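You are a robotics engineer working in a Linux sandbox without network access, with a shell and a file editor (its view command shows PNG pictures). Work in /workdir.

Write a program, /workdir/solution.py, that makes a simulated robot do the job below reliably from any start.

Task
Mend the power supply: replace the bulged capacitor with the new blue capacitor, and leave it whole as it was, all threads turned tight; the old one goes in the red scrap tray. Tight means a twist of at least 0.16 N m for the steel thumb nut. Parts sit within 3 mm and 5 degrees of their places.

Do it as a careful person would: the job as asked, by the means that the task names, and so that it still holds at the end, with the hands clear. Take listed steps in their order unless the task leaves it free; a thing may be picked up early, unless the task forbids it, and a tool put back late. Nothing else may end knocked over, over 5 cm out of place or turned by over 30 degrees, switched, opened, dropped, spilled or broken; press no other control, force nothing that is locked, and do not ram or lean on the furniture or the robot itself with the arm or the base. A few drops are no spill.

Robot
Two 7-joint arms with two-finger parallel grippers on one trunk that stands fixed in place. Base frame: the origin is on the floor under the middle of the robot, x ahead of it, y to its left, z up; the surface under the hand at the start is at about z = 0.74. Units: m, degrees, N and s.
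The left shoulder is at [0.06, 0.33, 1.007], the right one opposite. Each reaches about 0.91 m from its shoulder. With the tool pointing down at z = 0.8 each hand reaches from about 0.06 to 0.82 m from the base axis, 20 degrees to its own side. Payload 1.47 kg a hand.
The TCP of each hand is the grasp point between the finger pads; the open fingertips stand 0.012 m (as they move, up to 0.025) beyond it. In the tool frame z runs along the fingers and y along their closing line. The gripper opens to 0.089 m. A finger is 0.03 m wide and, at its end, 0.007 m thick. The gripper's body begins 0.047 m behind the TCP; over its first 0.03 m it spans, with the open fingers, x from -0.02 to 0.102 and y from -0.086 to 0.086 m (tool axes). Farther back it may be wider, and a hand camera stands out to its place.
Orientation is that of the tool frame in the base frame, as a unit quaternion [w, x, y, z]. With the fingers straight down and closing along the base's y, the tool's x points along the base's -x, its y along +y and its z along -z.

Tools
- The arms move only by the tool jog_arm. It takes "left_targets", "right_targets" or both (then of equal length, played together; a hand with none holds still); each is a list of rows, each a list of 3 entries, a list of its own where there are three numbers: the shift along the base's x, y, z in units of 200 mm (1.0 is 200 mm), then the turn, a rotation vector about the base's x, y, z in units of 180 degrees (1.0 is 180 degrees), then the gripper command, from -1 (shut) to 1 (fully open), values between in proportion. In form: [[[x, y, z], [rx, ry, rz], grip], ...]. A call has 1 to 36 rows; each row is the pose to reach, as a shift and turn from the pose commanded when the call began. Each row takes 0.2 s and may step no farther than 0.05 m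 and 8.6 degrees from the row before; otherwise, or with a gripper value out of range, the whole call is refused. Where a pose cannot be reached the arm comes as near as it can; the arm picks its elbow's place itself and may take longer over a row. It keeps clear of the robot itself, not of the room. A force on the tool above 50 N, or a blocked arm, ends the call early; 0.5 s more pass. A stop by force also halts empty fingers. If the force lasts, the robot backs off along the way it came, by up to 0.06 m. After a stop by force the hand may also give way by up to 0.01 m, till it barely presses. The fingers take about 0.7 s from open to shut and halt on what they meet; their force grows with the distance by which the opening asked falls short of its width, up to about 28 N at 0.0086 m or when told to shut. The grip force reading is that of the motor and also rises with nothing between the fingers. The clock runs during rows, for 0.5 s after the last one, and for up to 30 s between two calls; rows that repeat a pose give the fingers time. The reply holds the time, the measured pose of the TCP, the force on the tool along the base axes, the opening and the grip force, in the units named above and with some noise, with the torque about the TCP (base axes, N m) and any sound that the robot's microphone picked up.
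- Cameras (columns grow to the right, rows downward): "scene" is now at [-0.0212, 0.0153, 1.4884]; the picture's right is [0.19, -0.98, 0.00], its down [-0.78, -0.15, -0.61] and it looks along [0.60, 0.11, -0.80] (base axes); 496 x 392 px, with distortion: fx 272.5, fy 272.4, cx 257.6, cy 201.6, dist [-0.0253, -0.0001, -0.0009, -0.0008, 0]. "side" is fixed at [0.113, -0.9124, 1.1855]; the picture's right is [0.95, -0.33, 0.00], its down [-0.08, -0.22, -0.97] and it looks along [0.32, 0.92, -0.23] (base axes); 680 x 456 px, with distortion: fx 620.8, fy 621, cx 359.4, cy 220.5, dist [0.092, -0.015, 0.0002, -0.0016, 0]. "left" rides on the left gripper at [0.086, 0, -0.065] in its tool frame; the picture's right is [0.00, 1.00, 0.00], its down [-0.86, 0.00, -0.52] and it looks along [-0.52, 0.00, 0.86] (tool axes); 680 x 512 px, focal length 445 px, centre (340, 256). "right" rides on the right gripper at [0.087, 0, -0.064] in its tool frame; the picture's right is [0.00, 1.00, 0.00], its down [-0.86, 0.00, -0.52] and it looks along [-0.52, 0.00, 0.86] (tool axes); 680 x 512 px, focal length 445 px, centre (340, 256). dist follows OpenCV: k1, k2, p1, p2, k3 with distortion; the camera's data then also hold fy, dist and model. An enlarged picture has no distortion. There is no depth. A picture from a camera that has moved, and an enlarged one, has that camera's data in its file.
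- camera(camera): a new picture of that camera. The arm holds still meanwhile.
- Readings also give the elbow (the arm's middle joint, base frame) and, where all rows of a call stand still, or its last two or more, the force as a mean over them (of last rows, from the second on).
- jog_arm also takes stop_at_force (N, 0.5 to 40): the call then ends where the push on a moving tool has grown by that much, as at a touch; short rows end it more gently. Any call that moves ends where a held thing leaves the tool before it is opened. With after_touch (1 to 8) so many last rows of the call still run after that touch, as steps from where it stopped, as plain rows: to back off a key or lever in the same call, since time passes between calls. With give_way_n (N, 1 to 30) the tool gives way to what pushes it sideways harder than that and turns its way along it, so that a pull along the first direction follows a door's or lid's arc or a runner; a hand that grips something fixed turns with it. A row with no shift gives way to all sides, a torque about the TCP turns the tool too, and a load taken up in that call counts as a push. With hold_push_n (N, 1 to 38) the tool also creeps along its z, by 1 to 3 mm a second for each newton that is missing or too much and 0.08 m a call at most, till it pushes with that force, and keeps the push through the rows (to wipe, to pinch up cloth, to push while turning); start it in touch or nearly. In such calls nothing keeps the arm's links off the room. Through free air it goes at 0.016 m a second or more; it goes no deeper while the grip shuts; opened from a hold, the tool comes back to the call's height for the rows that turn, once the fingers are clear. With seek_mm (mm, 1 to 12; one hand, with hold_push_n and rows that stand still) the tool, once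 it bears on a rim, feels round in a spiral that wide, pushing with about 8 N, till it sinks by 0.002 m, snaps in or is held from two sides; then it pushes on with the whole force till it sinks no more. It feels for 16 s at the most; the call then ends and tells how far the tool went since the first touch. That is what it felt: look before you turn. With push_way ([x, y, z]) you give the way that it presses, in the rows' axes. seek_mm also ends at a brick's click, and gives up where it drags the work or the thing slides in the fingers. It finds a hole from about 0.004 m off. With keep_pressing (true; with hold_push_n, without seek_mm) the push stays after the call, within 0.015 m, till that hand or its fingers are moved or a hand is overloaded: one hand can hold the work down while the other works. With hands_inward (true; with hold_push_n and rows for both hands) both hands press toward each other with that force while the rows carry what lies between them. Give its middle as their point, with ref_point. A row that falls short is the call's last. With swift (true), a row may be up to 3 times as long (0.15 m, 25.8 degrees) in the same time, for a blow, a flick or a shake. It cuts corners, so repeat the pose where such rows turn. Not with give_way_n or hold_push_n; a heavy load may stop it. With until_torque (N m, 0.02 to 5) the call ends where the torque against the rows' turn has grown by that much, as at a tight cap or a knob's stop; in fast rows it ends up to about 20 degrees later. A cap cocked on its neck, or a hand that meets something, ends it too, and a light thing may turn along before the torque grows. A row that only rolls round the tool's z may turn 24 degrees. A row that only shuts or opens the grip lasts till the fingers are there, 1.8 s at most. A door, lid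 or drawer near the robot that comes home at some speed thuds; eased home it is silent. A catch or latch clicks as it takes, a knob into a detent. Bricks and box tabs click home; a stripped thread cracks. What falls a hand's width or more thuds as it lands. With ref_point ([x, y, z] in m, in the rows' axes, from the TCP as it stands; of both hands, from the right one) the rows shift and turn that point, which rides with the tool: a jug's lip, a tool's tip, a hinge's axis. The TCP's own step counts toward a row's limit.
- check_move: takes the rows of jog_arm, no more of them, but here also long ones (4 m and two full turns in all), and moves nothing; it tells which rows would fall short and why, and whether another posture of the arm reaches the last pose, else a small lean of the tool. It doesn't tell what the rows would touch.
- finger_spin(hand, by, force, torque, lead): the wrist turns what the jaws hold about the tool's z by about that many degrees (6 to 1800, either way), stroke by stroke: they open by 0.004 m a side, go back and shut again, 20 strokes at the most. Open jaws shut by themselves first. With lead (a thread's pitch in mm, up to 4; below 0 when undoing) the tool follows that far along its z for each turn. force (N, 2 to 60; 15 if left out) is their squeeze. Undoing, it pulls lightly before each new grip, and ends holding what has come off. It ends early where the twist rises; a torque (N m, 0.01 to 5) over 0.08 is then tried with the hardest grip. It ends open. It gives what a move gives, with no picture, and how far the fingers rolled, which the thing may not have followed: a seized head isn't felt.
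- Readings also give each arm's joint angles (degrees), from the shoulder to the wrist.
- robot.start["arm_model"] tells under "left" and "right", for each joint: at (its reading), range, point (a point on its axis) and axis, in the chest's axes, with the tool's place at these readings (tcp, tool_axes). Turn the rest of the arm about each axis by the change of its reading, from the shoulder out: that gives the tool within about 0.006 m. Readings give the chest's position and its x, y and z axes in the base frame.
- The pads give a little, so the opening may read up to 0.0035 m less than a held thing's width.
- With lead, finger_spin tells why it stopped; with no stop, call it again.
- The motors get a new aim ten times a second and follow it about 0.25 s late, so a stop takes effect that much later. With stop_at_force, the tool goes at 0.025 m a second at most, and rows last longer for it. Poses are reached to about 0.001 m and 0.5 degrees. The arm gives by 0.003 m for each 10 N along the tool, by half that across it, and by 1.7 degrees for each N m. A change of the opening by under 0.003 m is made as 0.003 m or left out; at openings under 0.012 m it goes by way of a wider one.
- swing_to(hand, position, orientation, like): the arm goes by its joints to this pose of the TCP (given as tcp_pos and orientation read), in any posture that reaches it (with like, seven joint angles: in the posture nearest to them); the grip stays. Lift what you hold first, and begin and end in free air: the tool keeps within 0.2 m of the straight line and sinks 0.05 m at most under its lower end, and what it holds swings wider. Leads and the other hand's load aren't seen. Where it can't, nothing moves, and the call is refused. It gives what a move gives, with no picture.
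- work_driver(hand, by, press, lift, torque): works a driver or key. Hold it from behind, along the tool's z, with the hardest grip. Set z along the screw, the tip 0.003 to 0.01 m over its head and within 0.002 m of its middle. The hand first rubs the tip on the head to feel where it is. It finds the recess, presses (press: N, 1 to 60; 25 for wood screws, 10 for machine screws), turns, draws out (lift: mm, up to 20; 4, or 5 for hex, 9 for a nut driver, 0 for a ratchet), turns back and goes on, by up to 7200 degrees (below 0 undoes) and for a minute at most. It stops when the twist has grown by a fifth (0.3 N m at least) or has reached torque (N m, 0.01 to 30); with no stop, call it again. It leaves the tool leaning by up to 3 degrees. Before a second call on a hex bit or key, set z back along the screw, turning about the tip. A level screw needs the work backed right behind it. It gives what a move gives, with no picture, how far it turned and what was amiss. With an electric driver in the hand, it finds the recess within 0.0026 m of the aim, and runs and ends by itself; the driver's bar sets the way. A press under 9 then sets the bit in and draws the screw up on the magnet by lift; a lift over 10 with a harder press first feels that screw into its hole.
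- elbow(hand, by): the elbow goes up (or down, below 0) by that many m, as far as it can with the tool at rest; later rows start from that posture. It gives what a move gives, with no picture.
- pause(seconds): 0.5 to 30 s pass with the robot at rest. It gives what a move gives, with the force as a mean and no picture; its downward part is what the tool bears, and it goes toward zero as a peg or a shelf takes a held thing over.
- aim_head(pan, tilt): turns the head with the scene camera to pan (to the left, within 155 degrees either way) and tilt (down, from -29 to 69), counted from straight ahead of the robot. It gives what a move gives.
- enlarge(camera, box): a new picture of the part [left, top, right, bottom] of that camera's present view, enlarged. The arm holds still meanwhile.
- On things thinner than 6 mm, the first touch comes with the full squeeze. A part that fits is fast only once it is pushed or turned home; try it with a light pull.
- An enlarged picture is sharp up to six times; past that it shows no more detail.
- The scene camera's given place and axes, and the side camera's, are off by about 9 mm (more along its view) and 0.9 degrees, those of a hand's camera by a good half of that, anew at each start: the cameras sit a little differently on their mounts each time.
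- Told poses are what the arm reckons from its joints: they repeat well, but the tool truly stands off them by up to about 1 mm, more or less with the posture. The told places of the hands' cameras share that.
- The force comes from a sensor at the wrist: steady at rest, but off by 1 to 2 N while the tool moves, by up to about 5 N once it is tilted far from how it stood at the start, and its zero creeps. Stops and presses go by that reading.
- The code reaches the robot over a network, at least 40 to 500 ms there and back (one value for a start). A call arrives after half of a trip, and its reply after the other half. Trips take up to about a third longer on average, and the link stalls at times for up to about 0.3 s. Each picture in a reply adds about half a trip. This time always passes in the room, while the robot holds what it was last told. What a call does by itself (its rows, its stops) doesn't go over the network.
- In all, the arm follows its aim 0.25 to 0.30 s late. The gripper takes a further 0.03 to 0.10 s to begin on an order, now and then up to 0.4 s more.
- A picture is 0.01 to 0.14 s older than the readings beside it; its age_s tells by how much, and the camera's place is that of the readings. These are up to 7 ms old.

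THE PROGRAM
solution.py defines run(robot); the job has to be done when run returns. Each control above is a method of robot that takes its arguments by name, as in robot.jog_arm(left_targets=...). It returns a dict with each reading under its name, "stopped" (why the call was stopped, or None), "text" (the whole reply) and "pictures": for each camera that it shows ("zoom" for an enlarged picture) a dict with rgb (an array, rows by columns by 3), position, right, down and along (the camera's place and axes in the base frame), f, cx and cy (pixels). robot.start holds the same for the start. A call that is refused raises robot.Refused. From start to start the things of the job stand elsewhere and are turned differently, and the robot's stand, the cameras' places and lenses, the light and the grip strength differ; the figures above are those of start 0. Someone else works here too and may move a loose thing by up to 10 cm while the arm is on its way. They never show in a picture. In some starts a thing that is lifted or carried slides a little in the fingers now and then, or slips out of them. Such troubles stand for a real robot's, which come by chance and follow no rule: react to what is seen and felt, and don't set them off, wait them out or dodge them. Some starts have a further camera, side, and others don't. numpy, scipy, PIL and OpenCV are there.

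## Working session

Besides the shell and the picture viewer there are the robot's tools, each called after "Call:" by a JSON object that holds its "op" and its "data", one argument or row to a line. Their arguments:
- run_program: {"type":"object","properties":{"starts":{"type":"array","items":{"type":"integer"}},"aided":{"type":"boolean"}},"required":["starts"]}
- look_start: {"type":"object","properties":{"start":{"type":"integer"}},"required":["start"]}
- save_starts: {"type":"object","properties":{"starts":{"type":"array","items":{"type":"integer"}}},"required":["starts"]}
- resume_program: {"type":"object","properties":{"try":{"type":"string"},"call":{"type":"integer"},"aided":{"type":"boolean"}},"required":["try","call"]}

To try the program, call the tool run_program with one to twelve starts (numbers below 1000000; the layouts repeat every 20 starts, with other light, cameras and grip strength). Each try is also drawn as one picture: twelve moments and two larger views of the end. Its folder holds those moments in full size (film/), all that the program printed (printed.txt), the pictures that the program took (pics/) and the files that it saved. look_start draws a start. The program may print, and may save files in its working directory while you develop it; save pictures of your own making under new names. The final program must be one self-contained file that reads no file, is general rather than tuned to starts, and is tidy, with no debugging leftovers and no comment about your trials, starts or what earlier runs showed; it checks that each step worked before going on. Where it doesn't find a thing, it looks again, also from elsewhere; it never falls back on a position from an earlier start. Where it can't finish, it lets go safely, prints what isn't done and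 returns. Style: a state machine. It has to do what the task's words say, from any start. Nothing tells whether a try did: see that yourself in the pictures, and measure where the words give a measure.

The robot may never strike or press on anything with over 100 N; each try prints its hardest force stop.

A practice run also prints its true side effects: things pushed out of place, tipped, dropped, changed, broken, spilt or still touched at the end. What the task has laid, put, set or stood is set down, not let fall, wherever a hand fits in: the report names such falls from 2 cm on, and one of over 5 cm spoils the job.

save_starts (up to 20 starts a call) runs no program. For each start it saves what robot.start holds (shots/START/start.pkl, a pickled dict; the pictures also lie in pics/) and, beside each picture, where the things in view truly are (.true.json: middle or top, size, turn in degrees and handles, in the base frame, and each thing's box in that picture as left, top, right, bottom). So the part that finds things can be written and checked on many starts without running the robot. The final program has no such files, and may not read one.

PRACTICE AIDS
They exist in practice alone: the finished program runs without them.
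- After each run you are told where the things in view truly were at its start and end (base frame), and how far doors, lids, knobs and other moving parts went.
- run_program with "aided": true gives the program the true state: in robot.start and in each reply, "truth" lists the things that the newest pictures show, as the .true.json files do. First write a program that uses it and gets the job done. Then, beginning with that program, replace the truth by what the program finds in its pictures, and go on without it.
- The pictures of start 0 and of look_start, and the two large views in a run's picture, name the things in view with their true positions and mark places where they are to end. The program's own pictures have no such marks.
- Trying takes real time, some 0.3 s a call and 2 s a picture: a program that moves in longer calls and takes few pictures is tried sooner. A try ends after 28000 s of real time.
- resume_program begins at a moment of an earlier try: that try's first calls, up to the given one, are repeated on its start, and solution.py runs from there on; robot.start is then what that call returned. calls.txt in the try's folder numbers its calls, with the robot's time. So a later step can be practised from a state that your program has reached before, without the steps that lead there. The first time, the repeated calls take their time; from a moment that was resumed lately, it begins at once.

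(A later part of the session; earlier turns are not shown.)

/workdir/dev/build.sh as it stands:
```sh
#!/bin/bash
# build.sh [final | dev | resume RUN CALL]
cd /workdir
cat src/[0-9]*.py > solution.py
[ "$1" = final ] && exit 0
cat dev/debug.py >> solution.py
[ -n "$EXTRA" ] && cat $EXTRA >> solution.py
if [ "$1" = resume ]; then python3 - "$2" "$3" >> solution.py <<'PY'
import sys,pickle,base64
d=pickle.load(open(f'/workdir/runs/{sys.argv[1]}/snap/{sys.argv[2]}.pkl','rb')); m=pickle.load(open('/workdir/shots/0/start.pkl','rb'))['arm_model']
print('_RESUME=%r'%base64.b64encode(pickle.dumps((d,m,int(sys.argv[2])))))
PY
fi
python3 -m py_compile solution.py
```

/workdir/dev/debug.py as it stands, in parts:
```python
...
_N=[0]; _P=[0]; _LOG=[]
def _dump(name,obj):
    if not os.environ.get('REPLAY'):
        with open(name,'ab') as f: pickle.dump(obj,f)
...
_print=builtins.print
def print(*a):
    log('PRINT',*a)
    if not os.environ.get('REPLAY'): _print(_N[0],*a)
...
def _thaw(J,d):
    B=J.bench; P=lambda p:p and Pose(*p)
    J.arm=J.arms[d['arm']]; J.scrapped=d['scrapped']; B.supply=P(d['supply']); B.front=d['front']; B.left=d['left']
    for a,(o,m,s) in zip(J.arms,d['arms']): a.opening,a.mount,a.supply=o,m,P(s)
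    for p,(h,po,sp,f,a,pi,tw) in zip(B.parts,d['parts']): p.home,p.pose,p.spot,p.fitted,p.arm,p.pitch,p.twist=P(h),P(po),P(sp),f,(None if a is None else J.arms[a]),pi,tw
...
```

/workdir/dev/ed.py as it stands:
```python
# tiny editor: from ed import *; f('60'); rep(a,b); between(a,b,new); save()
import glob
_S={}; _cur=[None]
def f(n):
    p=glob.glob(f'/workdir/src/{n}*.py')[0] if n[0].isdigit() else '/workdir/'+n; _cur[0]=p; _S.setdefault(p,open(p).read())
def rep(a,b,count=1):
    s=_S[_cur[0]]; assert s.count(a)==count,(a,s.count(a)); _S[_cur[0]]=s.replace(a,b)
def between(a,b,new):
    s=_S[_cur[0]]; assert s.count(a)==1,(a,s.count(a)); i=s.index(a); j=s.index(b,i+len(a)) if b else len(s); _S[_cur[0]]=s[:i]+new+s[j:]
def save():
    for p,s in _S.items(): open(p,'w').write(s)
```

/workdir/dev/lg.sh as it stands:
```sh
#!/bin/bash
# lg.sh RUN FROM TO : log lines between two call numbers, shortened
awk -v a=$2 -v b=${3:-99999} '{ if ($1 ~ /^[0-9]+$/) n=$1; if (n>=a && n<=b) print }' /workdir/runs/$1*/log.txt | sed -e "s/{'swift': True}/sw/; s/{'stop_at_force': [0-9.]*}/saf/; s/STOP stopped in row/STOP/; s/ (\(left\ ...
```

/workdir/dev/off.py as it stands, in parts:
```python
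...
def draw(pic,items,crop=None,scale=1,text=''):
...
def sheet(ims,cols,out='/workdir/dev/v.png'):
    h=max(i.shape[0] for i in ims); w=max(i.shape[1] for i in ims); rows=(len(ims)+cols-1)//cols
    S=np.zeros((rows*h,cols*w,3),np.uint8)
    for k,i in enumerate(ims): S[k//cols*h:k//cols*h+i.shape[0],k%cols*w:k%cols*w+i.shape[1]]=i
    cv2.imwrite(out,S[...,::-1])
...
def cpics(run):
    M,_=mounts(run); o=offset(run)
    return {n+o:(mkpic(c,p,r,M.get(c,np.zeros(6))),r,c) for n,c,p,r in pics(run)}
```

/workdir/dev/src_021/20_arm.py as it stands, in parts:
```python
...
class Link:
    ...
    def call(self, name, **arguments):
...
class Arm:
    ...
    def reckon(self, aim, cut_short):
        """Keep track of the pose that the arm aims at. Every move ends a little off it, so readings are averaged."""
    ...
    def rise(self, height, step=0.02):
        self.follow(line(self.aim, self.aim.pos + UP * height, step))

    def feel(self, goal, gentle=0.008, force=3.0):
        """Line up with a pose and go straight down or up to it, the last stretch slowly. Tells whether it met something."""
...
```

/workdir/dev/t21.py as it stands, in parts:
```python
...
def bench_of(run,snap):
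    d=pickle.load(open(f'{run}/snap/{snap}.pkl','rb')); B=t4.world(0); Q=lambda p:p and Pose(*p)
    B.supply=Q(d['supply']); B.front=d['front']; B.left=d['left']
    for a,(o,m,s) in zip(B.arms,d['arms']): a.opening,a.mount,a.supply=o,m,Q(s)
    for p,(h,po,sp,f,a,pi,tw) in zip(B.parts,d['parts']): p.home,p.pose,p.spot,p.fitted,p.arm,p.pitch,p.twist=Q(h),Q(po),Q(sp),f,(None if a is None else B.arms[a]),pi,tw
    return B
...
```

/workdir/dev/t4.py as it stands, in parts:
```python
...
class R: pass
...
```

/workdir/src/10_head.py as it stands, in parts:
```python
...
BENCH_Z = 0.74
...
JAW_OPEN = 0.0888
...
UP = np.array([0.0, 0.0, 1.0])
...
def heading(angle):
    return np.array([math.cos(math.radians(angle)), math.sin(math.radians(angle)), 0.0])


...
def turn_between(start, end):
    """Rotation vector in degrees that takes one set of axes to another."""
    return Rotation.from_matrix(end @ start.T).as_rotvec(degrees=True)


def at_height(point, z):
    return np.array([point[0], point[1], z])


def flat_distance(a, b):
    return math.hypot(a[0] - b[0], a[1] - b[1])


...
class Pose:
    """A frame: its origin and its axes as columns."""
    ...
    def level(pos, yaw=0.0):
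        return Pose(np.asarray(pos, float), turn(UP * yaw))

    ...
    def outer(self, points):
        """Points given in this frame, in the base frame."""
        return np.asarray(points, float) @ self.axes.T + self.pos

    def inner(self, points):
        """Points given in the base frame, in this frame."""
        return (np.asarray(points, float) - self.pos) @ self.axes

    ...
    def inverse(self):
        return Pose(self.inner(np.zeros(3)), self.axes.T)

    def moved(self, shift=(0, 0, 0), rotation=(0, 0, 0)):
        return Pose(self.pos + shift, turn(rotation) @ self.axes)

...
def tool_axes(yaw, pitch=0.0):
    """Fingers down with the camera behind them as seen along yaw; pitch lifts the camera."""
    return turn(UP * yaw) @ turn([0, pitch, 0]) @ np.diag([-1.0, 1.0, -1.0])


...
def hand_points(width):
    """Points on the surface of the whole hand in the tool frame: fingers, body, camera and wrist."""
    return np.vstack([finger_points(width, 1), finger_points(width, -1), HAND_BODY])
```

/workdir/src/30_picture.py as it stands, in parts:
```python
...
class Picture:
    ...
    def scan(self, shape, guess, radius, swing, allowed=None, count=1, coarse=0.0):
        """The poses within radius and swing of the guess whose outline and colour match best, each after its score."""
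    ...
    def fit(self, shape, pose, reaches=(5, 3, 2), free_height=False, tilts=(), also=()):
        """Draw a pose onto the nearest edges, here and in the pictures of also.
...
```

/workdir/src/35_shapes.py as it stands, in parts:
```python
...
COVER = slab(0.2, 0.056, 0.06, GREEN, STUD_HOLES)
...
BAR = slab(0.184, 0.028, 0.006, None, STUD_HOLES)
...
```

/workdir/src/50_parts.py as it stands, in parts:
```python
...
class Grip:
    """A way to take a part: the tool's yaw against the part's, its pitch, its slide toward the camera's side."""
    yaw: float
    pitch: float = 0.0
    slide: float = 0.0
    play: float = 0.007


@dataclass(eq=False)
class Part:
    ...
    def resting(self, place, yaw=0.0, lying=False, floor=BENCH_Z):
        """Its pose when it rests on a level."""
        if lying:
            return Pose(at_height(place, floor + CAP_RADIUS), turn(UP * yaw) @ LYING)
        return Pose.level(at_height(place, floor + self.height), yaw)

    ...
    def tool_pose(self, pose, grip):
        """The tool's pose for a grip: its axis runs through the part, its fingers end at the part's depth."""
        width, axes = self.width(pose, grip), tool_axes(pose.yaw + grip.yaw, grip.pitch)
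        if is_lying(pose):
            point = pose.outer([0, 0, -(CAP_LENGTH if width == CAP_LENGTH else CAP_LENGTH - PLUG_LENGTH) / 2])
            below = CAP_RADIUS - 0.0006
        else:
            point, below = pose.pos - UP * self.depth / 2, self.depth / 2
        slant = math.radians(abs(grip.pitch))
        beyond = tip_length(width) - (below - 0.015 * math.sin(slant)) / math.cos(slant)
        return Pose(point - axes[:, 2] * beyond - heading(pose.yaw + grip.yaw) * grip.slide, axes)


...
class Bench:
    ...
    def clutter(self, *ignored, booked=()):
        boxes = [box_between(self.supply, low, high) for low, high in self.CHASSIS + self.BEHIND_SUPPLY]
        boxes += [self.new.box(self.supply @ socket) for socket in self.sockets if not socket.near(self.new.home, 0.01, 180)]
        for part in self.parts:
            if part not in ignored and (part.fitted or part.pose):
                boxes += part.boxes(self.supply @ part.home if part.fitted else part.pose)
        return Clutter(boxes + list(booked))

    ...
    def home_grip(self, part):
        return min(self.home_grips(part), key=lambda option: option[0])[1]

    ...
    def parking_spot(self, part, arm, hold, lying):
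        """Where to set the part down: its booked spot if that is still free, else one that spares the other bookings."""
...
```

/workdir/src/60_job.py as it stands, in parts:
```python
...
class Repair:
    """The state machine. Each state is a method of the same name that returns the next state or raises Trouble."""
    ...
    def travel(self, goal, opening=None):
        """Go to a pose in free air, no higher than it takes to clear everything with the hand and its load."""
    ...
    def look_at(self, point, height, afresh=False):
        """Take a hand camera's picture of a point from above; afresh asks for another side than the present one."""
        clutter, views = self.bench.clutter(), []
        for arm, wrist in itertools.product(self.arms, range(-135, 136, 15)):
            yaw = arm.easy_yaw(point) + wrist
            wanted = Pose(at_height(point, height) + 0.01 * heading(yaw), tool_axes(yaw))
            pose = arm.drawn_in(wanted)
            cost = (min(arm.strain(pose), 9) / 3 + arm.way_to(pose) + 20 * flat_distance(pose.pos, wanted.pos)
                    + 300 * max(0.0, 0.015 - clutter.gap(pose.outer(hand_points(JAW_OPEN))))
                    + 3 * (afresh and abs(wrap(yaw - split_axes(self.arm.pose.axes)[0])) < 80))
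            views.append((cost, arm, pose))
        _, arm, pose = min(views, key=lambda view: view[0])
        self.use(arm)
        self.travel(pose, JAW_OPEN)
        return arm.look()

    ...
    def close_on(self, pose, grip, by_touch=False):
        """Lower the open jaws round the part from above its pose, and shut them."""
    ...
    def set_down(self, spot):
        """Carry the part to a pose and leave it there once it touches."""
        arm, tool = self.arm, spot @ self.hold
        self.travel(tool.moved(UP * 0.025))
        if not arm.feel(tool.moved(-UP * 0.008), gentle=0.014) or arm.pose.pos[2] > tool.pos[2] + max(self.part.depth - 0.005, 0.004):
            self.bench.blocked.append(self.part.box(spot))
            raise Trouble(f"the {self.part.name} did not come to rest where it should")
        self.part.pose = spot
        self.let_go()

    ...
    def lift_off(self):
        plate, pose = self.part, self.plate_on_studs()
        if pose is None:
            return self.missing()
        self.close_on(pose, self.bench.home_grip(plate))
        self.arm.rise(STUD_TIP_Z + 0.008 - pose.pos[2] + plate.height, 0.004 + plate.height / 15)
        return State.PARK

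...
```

```bash
cd /workdir; PYTHONPATH=dev python3 - <<'E'
from ed import *
f('60')
rep("wanted = Pose(at_height(point, height) + 0.01 * heading(yaw), tool_axes(yaw))","wanted = Pose(at_height(point, height) + (0.06 - 0.4 * (height - point[2])) * heading(yaw), tool_axes(yaw))")
f('50')
rep('''    slide: float = 0.0
    play: float = 0.007
''','''    slide: float = 0.0
    play: float = 0.007
    deeper: float = 0.0
''')
rep('''    """A way to take a part: the tool's yaw against the part's, its pitch, its slide toward the camera's side."""''','''    """A way to take a part: the tool's yaw against the part's, its pitch, its slide toward the camera's side,
    the play of the open jaws, and how much deeper than usual the fingers go."""''')
rep("point, below = pose.pos - UP * self.depth / 2, self.depth / 2\n","point, below = pose.pos - UP * self.depth / 2, self.depth / 2 + grip.deeper\n")
f('60')
rep('''        self.close_on(pose, self.bench.home_grip(plate))
''','''        grip = self.bench.home_grip(plate)
        self.close_on(pose, grip if plate.shape is COVER else Grip(grip.yaw, slide=0.021 if plate.shape is BAR else grip.slide, deeper=0.008))
''')
rep('''        self.travel(tool.moved(UP * 0.025))
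        if not arm.feel(tool.moved(-UP * 0.008), gentle=0.014) or arm.pose.pos[2] > tool.pos[2] + max(self.part.depth - 0.005, 0.004):''','''        tool = tool.moved(UP * max(0.0, BENCH_Z - tool.outer(hand_points(arm.width))[:, 2].min()))
        self.travel(tool.moved(UP * 0.025))
        if not arm.feel(tool.moved(-UP * 0.008), gentle=0.014) or arm.pose.pos[2] > tool.pos[2] + max(self.part.depth - 0.005, 0.004):''')
save()
E
cat > dev/x_drop.py <<'E'

# experiment: drop plates at random points of the carry and photograph them
import random
_rng=random.Random(os.urandom(8))
def _drop(J,lo=0.25,hi=0.75):
    arm=J.arm; spot=J.bench.parking_spot(J.part,arm,J.hold,False); got=[]
    f0=arm.follow; arm.follow=lambda path,**k: got.append(path)
    try: J.travel((spot@J.hold).moved(UP*.025))
    except Trouble: pass
    del arm.follow
    path=got[0]; S=J.bench.supply
    ok=[i for i,p in enumerate(path) if abs(S.inner(p.pos)[0])<.19 and -.1<S.inner(p.pos)[1]<.17 and flat_distance(p.pos,S.pos)>.01]
    k=_rng.choice(ok); o=arm.aim; rows=[]
    for i,p in enumerate(path[:k+2]):
        rows.append([((p.pos-o.pos)/.2).tolist(),(turn_between(o.axes,p.axes)/180).tolist(),-1 if i<k-1 else 2*(arm.width+.007)/JAW_OPEN-1])
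    J.link.call('jog_arm',**{arm.side+'_targets':rows}); arm.opening=arm.width; arm.load_width=None; arm.reckon(arm.pose,True)
    pose=arm.pose@J.hold.inverse(); J.part.pose=J.part.resting(pose.pos,pose.yaw); J.hold=None; arm.rise(.05)
    return pose
def _exp(J):
    for p in J.bench.plates[1:]:
        J.part=p; J.lift_off(); pose=_drop(J); last=p.pose; p.pose=None; ns=[]
        for i in range(3): pic=J.look_at(at_height(pose.pos,BENCH_Z+.04),BENCH_Z+.28,afresh=i>0); ns.append(_N[0])
        t=[x for x in J.link.readings.get('truth',[]) if p.name in x['name']]
        _dump('drops.pkl',(p.name,last.pos,last.yaw,ns,t)); _print(p.name,t and (J.bench.supply.inner(t[0]['centre']).round(3),t[0]['tilt']))
    J.link.call('pause',seconds=.5)
def run(robot):
    import base64
    d,model,n=pickle.loads(base64.b64decode(_RESUME)); robot.start.setdefault('arm_model',model); _N[0]=n
    J=Repair(robot); _thaw(J,d); os.makedirs('snap',exist_ok=True); pickle.dump(d,open(f'snap/{n}.pkl','wb'))
    try: _exp(J)
    except Exception: print(traceback.format_exc()[-900:])
E
for r in 022_start2 022_start0 021_start3 021_start4 021_start7; do echo $r $(grep '^== lift_off ins' runs/$r/log.txt); done; EXTRA=dev/x_drop.py dev/build.sh resume 022_start0 $(grep '^== lift_off ins' runs/022_start0/log.txt | sed 's/.*call \([0-9]*\).*/\1/')
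```

```text
022_start2 == lift_off insulating strip (call 163, t=501)
022_start0 == lift_off insulating strip (call 105, t=303)
021_start3 == lift_off insulating strip (call 119, t=329)
021_start4 == lift_off insulating strip (call 123, t=335)
021_start7 == lift_off insulating strip (call 114, t=316)
```

Call:
{"op": "resume_program", "data": {
  "try": "022_start0",
  "call": 105,
  "aided": true
}}

```text
start 0: the program ran to its end; ended at 323 s after 15 calls; force stops 0; side effects: none; picture: runs/023_start0/film.png
truly, at the start (base frame, m): green capacitor cover middle [0.545, 0.165, 0.821], turned -90.0 degrees; blue capacitor middle [0.457, 0.005, 0.753], turned -39.0 degrees; steel thumb nut middle [0.545, 0.247, 0.858], turned -90.0 degrees; steel thumb nut middle [0.545, 0.083, 0.858], turned -90.0 degrees; red scrap tray top [0.424, 0.287, 0.744], turned -81.0 degrees; small plywood block middle [0.55, -0.04, 0.749], turned -90.0 degrees; red scrap tray middle [0.424, 0.287, 0.754], turned -81.0 degrees; power supply chassis middle [0.59, 0.165, 0.8], turned -90.0 degrees
truly, at the end (base frame, m): red insulating strip middle [0.545, 0.165, 0.846], turned -90.0 degrees; green capacitor cover middle [0.417, 0.087, 0.77], turned -90.0 degrees; blue capacitor middle [0.545, 0.211, 0.811], turned -90.0 degrees; blue capacitor middle [0.416, -0.226, 0.767], turned -179.0 degrees; blue capacitor middle [0.545, 0.119, 0.811], turned -90.0 degrees; steel thumb nut middle [0.355, -0.188, 0.747], turned -19.0 degrees; steel thumb nut middle [0.629, -0.015, 0.747], turned -106.0 degrees; bulged capacitor middle [0.545, 0.165, 0.811], turned -90.0 degrees; red scrap tray top [0.424, 0.287, 0.744], turned -81.0 degrees; power supply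 chassis middle [0.59, 0.165, 0.8], turned -90.0 degrees; red scrap tray middle [0.424, 0.287, 0.754], turned -81.0 degrees; small plywood block middle [0.55, -0.04, 0.749], turned -90.0 degrees; power supply leaflet middle [0.864, 0.125, 0.873], turned -94.0 degrees
insulating strip (array([-0.   , -0.001,  0.846]), 0)
120 all last):
  File "solution.py", line 1794, in run
    try: _exp(J)
         ~~~~^^^
  File "solution.py", line 1785, in _exp
    J.part=p; J.lift_off(); pose=_drop(J); last=p.pose; p.pose=None; ns=[]
                                 ~~~~~^^^
  File "solution.py", line 1770, in _drop
    arm=J.arm; spot=J.bench.parking_spot(J.part,arm,J.hold,False); got=[]
                    ~~~~~~~~~~~~~~~~~~~~^^^^^^^^^^^^^^^^^^^^^^^^^
  File "solution.py", line 1009, in parking_spot
    and self.spot_cost(part, arm, hold, part.spot, clutter) < math.inf):
        ~~~~~~~~~~~~~~^^^^^^^^^^^^^^^^^^^^^^^^^^^^^^^^^^^^^
  File "solution.py", line 950, in spot_cost
    tool = spot @ hold
           ~~~~~^~~~~~
  File "solution.py", line 95, in __matmul__
    return Pose(self.outer(other.pos), self.axes @ other.axes)
                           ^^^^^^^^^
AttributeError: 'NoneType' object has no attribute 'pos'
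```

Call:
{"op": "resume_program", "data": {
  "try": "022_start0",
  "call": 105,
  "aided": true
}}

```text
start 0: the program ran to its end; ended at 323 s after 15 calls; force stops 0; side effects: none; picture: runs/024_start0/film.png
truly, at the start (base frame, m): green capacitor cover middle [0.545, 0.165, 0.821], turned -90.0 degrees; blue capacitor middle [0.457, 0.005, 0.753], turned -39.0 degrees; steel thumb nut middle [0.545, 0.247, 0.858], turned -90.0 degrees; steel thumb nut middle [0.545, 0.083, 0.858], turned -90.0 degrees; red scrap tray top [0.424, 0.287, 0.744], turned -81.0 degrees; small plywood block middle [0.55, -0.04, 0.749], turned -90.0 degrees; red scrap tray middle [0.424, 0.287, 0.754], turned -81.0 degrees; power supply chassis middle [0.59, 0.165, 0.8], turned -90.0 degrees
truly, at the end (base frame, m): aluminium clamp bar middle [0.546, 0.165, 0.841], turned -90.0 degrees; red insulating strip middle [0.545, 0.165, 0.846], turned -90.0 degrees; green capacitor cover middle [0.417, 0.087, 0.77], turned -90.0 degrees; blue capacitor middle [0.545, 0.211, 0.811], turned -90.0 degrees; blue capacitor middle [0.416, -0.226, 0.767], turned -179.0 degrees; blue capacitor middle [0.545, 0.119, 0.811], turned -90.0 degrees; steel thumb nut middle [0.355, -0.188, 0.747], turned -19.0 degrees; steel thumb nut middle [0.629, -0.015, 0.747], turned -106.0 degrees; bulged capacitor middle [0.545, 0.165, 0.811], turned -90.0 degrees; red scrap tray top [0.424, 0.287, 0.744], turned -81.0 degrees; power supply chassis middle [0.59, 0.165, 0.8], turned -90.0 degrees; red scrap tray middle [0.424, 0.287, 0.754], turned -81.0 degrees; small plywood block middle [0.55, -0.04, 0.749], turned -90.0 degrees; power supply leaflet middle [0.864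, 0.125, 0.873], turned -94.0 degrees
insulating strip (array([-0.   , -0.001,  0.846]), 0)
120 all last):
  File "solution.py", line 1794, in run
    try: _exp(J)
         ~~~~^^^
  File "solution.py", line 1785, in _exp
    J.part=p; J.lift_off(); pose=_drop(J); last=p.pose; p.pose=None; ns=[]
                                 ~~~~~^^^
  File "solution.py", line 1770, in _drop
    arm=J.arm; spot=J.bench.parking_spot(J.part,arm,J.hold,False); got=[]
                    ~~~~~~~~~~~~~~~~~~~~^^^^^^^^^^^^^^^^^^^^^^^^^
  File "solution.py", line 1009, in parking_spot
    and self.spot_cost(part, arm, hold, part.spot, clutter) < math.inf):
        ~~~~~~~~~~~~~~^^^^^^^^^^^^^^^^^^^^^^^^^^^^^^^^^^^^^
  File "solution.py", line 950, in spot_cost
    tool = spot @ hold
           ~~~~~^~~~~~
  File "solution.py", line 95, in __matmul__
    return Pose(self.outer(other.pos), self.axes @ other.axes)
                           ^^^^^^^^^
AttributeError: 'NoneType' object has no attribute 'pos'
```

```bash
cd /workdir; W=220 dev/lg.sh 024_start0 0 999 | head -30; grep -A3 '^== lift_off ins' runs/022_start0/log.txt | cut -c1-200
```

```text
== lift_off insulating strip (call 105, t=303)
 106 t=304.6 l n=5 d=[128.8 76.6 66.5] r=0.2 sw p=[0.5459 0.1512 0.9316] y=89.8 l=[-0.2 0.3] F=[-0.1, -0.1, -0.6] Tz=0.0 w=0.0616 g=0.1 J7=-99 
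 107 camera 'left'
 fit STRIP pic107 r=0.01 [0.5459 0.165 0.8479] d=[ 0.3 0.4 -0.1] yaw=-90.09 sup=0.87 seen=1.00 tint=1.00 OK 0.3s
 108 t=309.9 l n=12 d=[ 0.1 1.1 -72.5] r=0.2 saf p=[0.546 0.1526 0.86 ] y=90.0 l=[ 0. -0.3] F=[-0.3, 0.1, -0.3] Tz=-0.01 w=0.0616 g=0.1 J7=-103 
 109 t=311.7 l n=1 d=[0. 0. 0.] r=0.0 p=[0.5456 0.1525 0.8595] y=90.1 l=[-0.1 -0.2] F=[-0.7, 0.2, -0.1] Tz=-0.01 w=0.0467 g=27.5 J7=-103 
 110 t=313.6 l n=6 d=[ 0. 0. 24.] r=0.0 p=[0.546 0.1531 0.8837] y=90.0 l=[-0.1 -0.2] F=[-0.1, -0.1, -1.3] Tz=0.0 w=0.0467 g=27.5 J7=-102 
 111 t=315.1 l n=4 d=[-40. -97.2 16.8] r=22.5 p=[0.506 0.0564 0.8999] y=112.6 l=[ 0.3 -0. ] F=[-0.3, 0.3, -0.3] Tz=0.0 w=0.0536 g=0.1 J7=-69 
 112 t=316.4 l n=3 d=[ 0. 0. 50.] r=0.0 p=[0.5058 0.0552 0.9504] y=112.3 l=[0.1 0.1] F=[0.0, -0.2, -0.5] Tz=-0.01 w=0.0536 g=0.0 J7=-67 
 113 t=317.4 l n=2 d=[ 4.2 -22.5 69.8] r=8.1 sw p=[0.5098 0.0331 1.0202] y=104.3 l=[ 0.1 -0.5] F=[-0.4, -0.3, -0.9] Tz=-0.01 w=0.0888 g=0.1 J7=-70 
 114 camera 'left'
 115 t=319.5 l n=6 d=[26.1 43.8 -0.1] r=90.0 sw p=[0.5364 0.0772 1.0204] y=-165.5 l=[ 0.2 -0.1] F=[-0.4, 0.4, 0.1] Tz=-0.01 w=0.0888 g=0.1 J7=8 
 116 camera 'left'
 117 t=321.6 l n=6 d=[-26.1 -43.9 -0.1] r=90.0 sw p=[0.5097 0.0329 1.0192] y=104.1 l=[-0. 0.2] F=[-0.1, 0.0, -0.8] Tz=0.0 w=0.0888 g=0.1 J7=-70 
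 118 camera 'left'
== lift_off clamp bar (call 118, t=322)
 119 t=323.2 l n=4 d=[ 35.6 119.6 -91.4] r=14.4 sw p=[0.5447 0.1519 0.9284] y=89.8 l=[ 0.1 -0.1] F=[-0.5, -0.4, -0.5] Tz=0.0 w=0.0424 g=0.2 J7=-99 
 120 camera 'left'
 fit BAR pic120 r=0.01 [0.5359 0.1627 0.8431] d=[-9.7 -1.9 -0.9] yaw=-89.97 sup=0.37 seen=0.62 tint=1.00 no 0.3s
PRINT all last):
 File "solution.py", line 1794, in run
 try: _exp(J)
 ~~~~^^^
 File "solution.py", line 1785, in _exp
 J.part=p; J.lift_off(); pose=_drop(J); last=p.pose; p.pose=None; ns=[]
 ~~~~~^^^
 File "solution.py", line 1770, in _drop
 arm=J.arm; spot=J.bench.parking_spot(J.part,arm,J.hold,False); got=[]
 ~~~~~~~~~~~~~~~~~~~~^^^^^^^^^^^^^^^^^^^^^^^^^
 File "solution.py", line 1009, in parking_spot
== lift_off insulating strip (call 105, t=303)
  106 t=304.8 l n=5 d=[128.7  76.9  66.7] r=0.2 {'swift': True} p=[0.5458 0.1529 0.9319] y=89.9 l=[-0.1 -0.1] F=[-0.3, 0.0, -0.9] Tz=-0.01 w=0.0616 g=0.0 J7=-100 J4=107 
  107 camera {'camera': 'left'}
     fit STRIP pic107 r=0.01 [0.5457 0.1652 0.8476] d=[ 0.1  0.6 -0.4] yaw=-90.09 sup=0.85 seen=0.58 tint=1.00 OK 0.2s
```

```bash
cd /workdir; sed -i 's/enumerate(path\[:k+2\])/enumerate(path[:k+3])/; s/-1 if i<k-1 else/-1 if i<k+1 else/; s/>.01\]/>.02]/' dev/x_drop.py; EXTRA=dev/x_drop.py dev/build.sh resume 022_start0 105
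```

```text
(no output)
```

Call:
{"op": "resume_program", "data": {
  "try": "022_start0",
  "call": 105,
  "aided": true
}}

```text
start 0: the program ran to its end; ended at 358 s after 31 calls; force stops 0; side effects: none; picture: runs/025_start0/film.png
truly, at the start (base frame, m): green capacitor cover middle [0.545, 0.165, 0.821], turned -90.0 degrees; blue capacitor middle [0.457, 0.005, 0.753], turned -39.0 degrees; steel thumb nut middle [0.545, 0.247, 0.858], turned -90.0 degrees; steel thumb nut middle [0.545, 0.083, 0.858], turned -90.0 degrees; red scrap tray top [0.424, 0.287, 0.744], turned -81.0 degrees; small plywood block middle [0.55, -0.04, 0.749], turned -90.0 degrees; red scrap tray middle [0.424, 0.287, 0.754], turned -81.0 degrees; power supply chassis middle [0.59, 0.165, 0.8], turned -90.0 degrees
truly, at the end (base frame, m): aluminium clamp bar middle [0.469, 0.178, 0.762], turned -92.0 degrees; red insulating strip middle [0.479, 0.043, 0.742], turned -89.0 degrees; green capacitor cover middle [0.417, 0.087, 0.77], turned -90.0 degrees; blue capacitor middle [0.545, 0.211, 0.811], turned -90.0 degrees; blue capacitor middle [0.416, -0.226, 0.767], turned -179.0 degrees; blue capacitor middle [0.545, 0.119, 0.811], turned -90.0 degrees; steel thumb nut middle [0.355, -0.188, 0.747], turned -19.0 degrees; steel thumb nut middle [0.629, -0.015, 0.747], turned -106.0 degrees; bulged capacitor middle [0.545, 0.165, 0.811], turned -90.0 degrees; red scrap tray top [0.424, 0.288, 0.744], turned -81.0 degrees; red scrap tray middle [0.424, 0.288, 0.754], turned -81.0 degrees; power supply chassis middle [0.59, 0.165, 0.8], turned -90.0 degrees; small plywood block middle [0.55, -0.04, 0.749], turned -90.0 degrees
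insulating strip (array([ 0.122, -0.066,  0.742]), 0)
clamp bar (array([-0.013, -0.077,  0.762]), 10)
```

Call:
{"op": "resume_program", "data": {
  "try": "022_start0",
  "call": 105,
  "aided": true
}}

```text
start 0: the program ran to its end; ended at 355 s after 31 calls; force stops 0; side effects: none; picture: runs/026_start0/film.png
truly, at the start (base frame, m): green capacitor cover middle [0.545, 0.165, 0.821], turned -90.0 degrees; blue capacitor middle [0.457, 0.005, 0.753], turned -39.0 degrees; steel thumb nut middle [0.545, 0.247, 0.858], turned -90.0 degrees; steel thumb nut middle [0.545, 0.083, 0.858], turned -90.0 degrees; red scrap tray top [0.424, 0.287, 0.744], turned -81.0 degrees; small plywood block middle [0.55, -0.04, 0.749], turned -90.0 degrees; red scrap tray middle [0.424, 0.287, 0.754], turned -81.0 degrees; power supply chassis middle [0.59, 0.165, 0.8], turned -90.0 degrees
truly, at the end (base frame, m): aluminium clamp bar middle [0.481, 0.175, 0.743], turned -95.0 degrees; red insulating strip middle [0.488, -0.075, 0.742], turned -82.0 degrees; green capacitor cover middle [0.417, 0.087, 0.77], turned -90.0 degrees; blue capacitor middle [0.545, 0.211, 0.811], turned -90.0 degrees; blue capacitor middle [0.416, -0.226, 0.767], turned -179.0 degrees; blue capacitor middle [0.545, 0.119, 0.811], turned -90.0 degrees; steel thumb nut middle [0.355, -0.188, 0.747], turned -19.0 degrees; steel thumb nut middle [0.629, -0.015, 0.747], turned -106.0 degrees; bulged capacitor middle [0.545, 0.165, 0.811], turned -90.0 degrees; red scrap tray top [0.414, 0.291, 0.744], turned -87.0 degrees; power supply chassis middle [0.59, 0.165, 0.8], turned -90.0 degrees; red scrap tray middle [0.414, 0.291, 0.754], turned -87.0 degrees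; small plywood block middle [0.55, -0.04, 0.749], turned -90.0 degrees
insulating strip (array([ 0.24 , -0.057,  0.742]), 0)
clamp bar (array([-0.01 , -0.065,  0.743]), 180)
```

```bash
cd /workdir/dev; cat > t22.py <<'E'
from t21 import *
def load(f):
    o=[]
    with open(f,'rb') as h:
        while True:
            try: o.append(pickle.load(h))
            except EOFError: return o
def cases():
    yield '022_start2',208,'strip',(174,178),[.6,-.02,0],[0.622,0.01,0.8]
    yield '022_start2',243,'bar',(220,222),[.62,.1,0],[0.639,0.118,0.793]
    for f in sorted(glob.glob('/workdir/runs/*/drops.pkl')):
        r=f.split('/')[-2]; snap=min(int(os.path.basename(s)[:-4]) for s in glob.glob(f'/workdir/runs/{r}/snap/*'))
        for name,pos,yaw,ns,t in load(f):
            if int(r[:3])>24: yield r,snap,name,ns[:2],pos,t[0]['centre']
def find_astray(pictures,shape,centre,radius):
    singles=[]
    for picture in pictures:
        peaks=[peak for rise in (0.005,0.03,0.055,0.08,0.105) for peak in picture.scan(shape,Pose.level(at_height(centre,BENCH_Z+rise)),radius,180,count=3,coarse=0.003)]
        singles+=[picture.fit(shape,pose,(16,10,6,3),free_height=True,tilts=pose.axes.T[:2]) for _,pose in sorted(peaks,key=lambda p:-p[0])[:8]]
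    singles.sort(key=lambda s:-s.merit)
    return sorted((pictures[0].fit(shape,s.pose,(16,10,6,3,2),free_height=True,tilts=s.pose.axes.T[:2],also=pictures[1:]) for s in singles[:10]),key=lambda s:-s.merit)
if __name__=='__main__':
  ims=[]; C={}
  for r,snap,name,calls,pos,true in cases():
    run='/workdir/runs/'+r
    if r not in C: C[r]=cpics(run)
    P=C[r]; B=bench_of(run,snap); part=[p for p in B.plates if name in p.name][0]; ps=[P[k][0] for k in calls]
    for pic in ps: pic.screen=B.clutter(*B.plates[1:])
    t=time.time(); R=find_astray(ps,part.shape,np.array(pos),.15); s=R[0]
    err=lambda s:np.linalg.norm(s.pose.outer([0,0,-part.height/2])-true)*1000
    print(r,name,f'{time.time()-t:.0f}s n={s.pose.axes[:,2].round(2)} seen {s.seen:.2f}',' '.join(f'{x.merit:.2f}({err(x):.0f})' for x in R))
    ims+=[cv2.resize(draw(p,[(s.shape,s.pose)],text=r+name),None,fx=.62,fy=.62,interpolation=cv2.INTER_AREA) for p in ps]
  sheet(ims,4)
E
python3 t22.py
```

```text
022_start2 strip 7s n=[0.11 0.02 0.99] seen 0.55 0.70(1) 0.70(1) 0.70(1) 0.70(1) 0.69(1) 0.69(1) 0.52(14) 0.49(30) 0.43(33) 0.40(26)
022_start2 bar 7s n=[0.01 0.01 1.  ] seen 0.51 0.75(1) 0.75(1) 0.75(1) 0.75(1) 0.74(1) 0.74(1) 0.38(35) 0.36(17) 0.35(49) 0.30(137)
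025_start0 insulating strip 8s n=[0.02 0.01 1.  ] seen 0.99 0.78(1) 0.50(32) 0.45(33) 0.41(79) 0.41(68) 0.40(38) 0.38(60) 0.37(80) 0.33(49) 0.31(53)
025_start0 clamp bar 7s n=[-0.1  -0.16  0.98] seen 0.79 0.62(3) 0.62(3) 0.62(3) 0.62(3) 0.62(3) 0.62(3) 0.62(3) 0.61(3) 0.41(208) 0.41(208)
026_start0 insulating strip 8s n=[0.02 0.02 1.  ] seen 0.94 0.93(1) 0.93(1) 0.93(1) 0.93(1) 0.93(1) 0.93(1) 0.92(1) 0.92(1) 0.53(23) 0.44(42)
026_start0 clamp bar 7s n=[-0.12  0.02  0.99] seen 0.95 0.62(3) 0.60(4) 0.60(4) 0.59(4) 0.59(4) 0.59(4) 0.59(4) 0.59(4) 0.41(217) 0.32(219)
```

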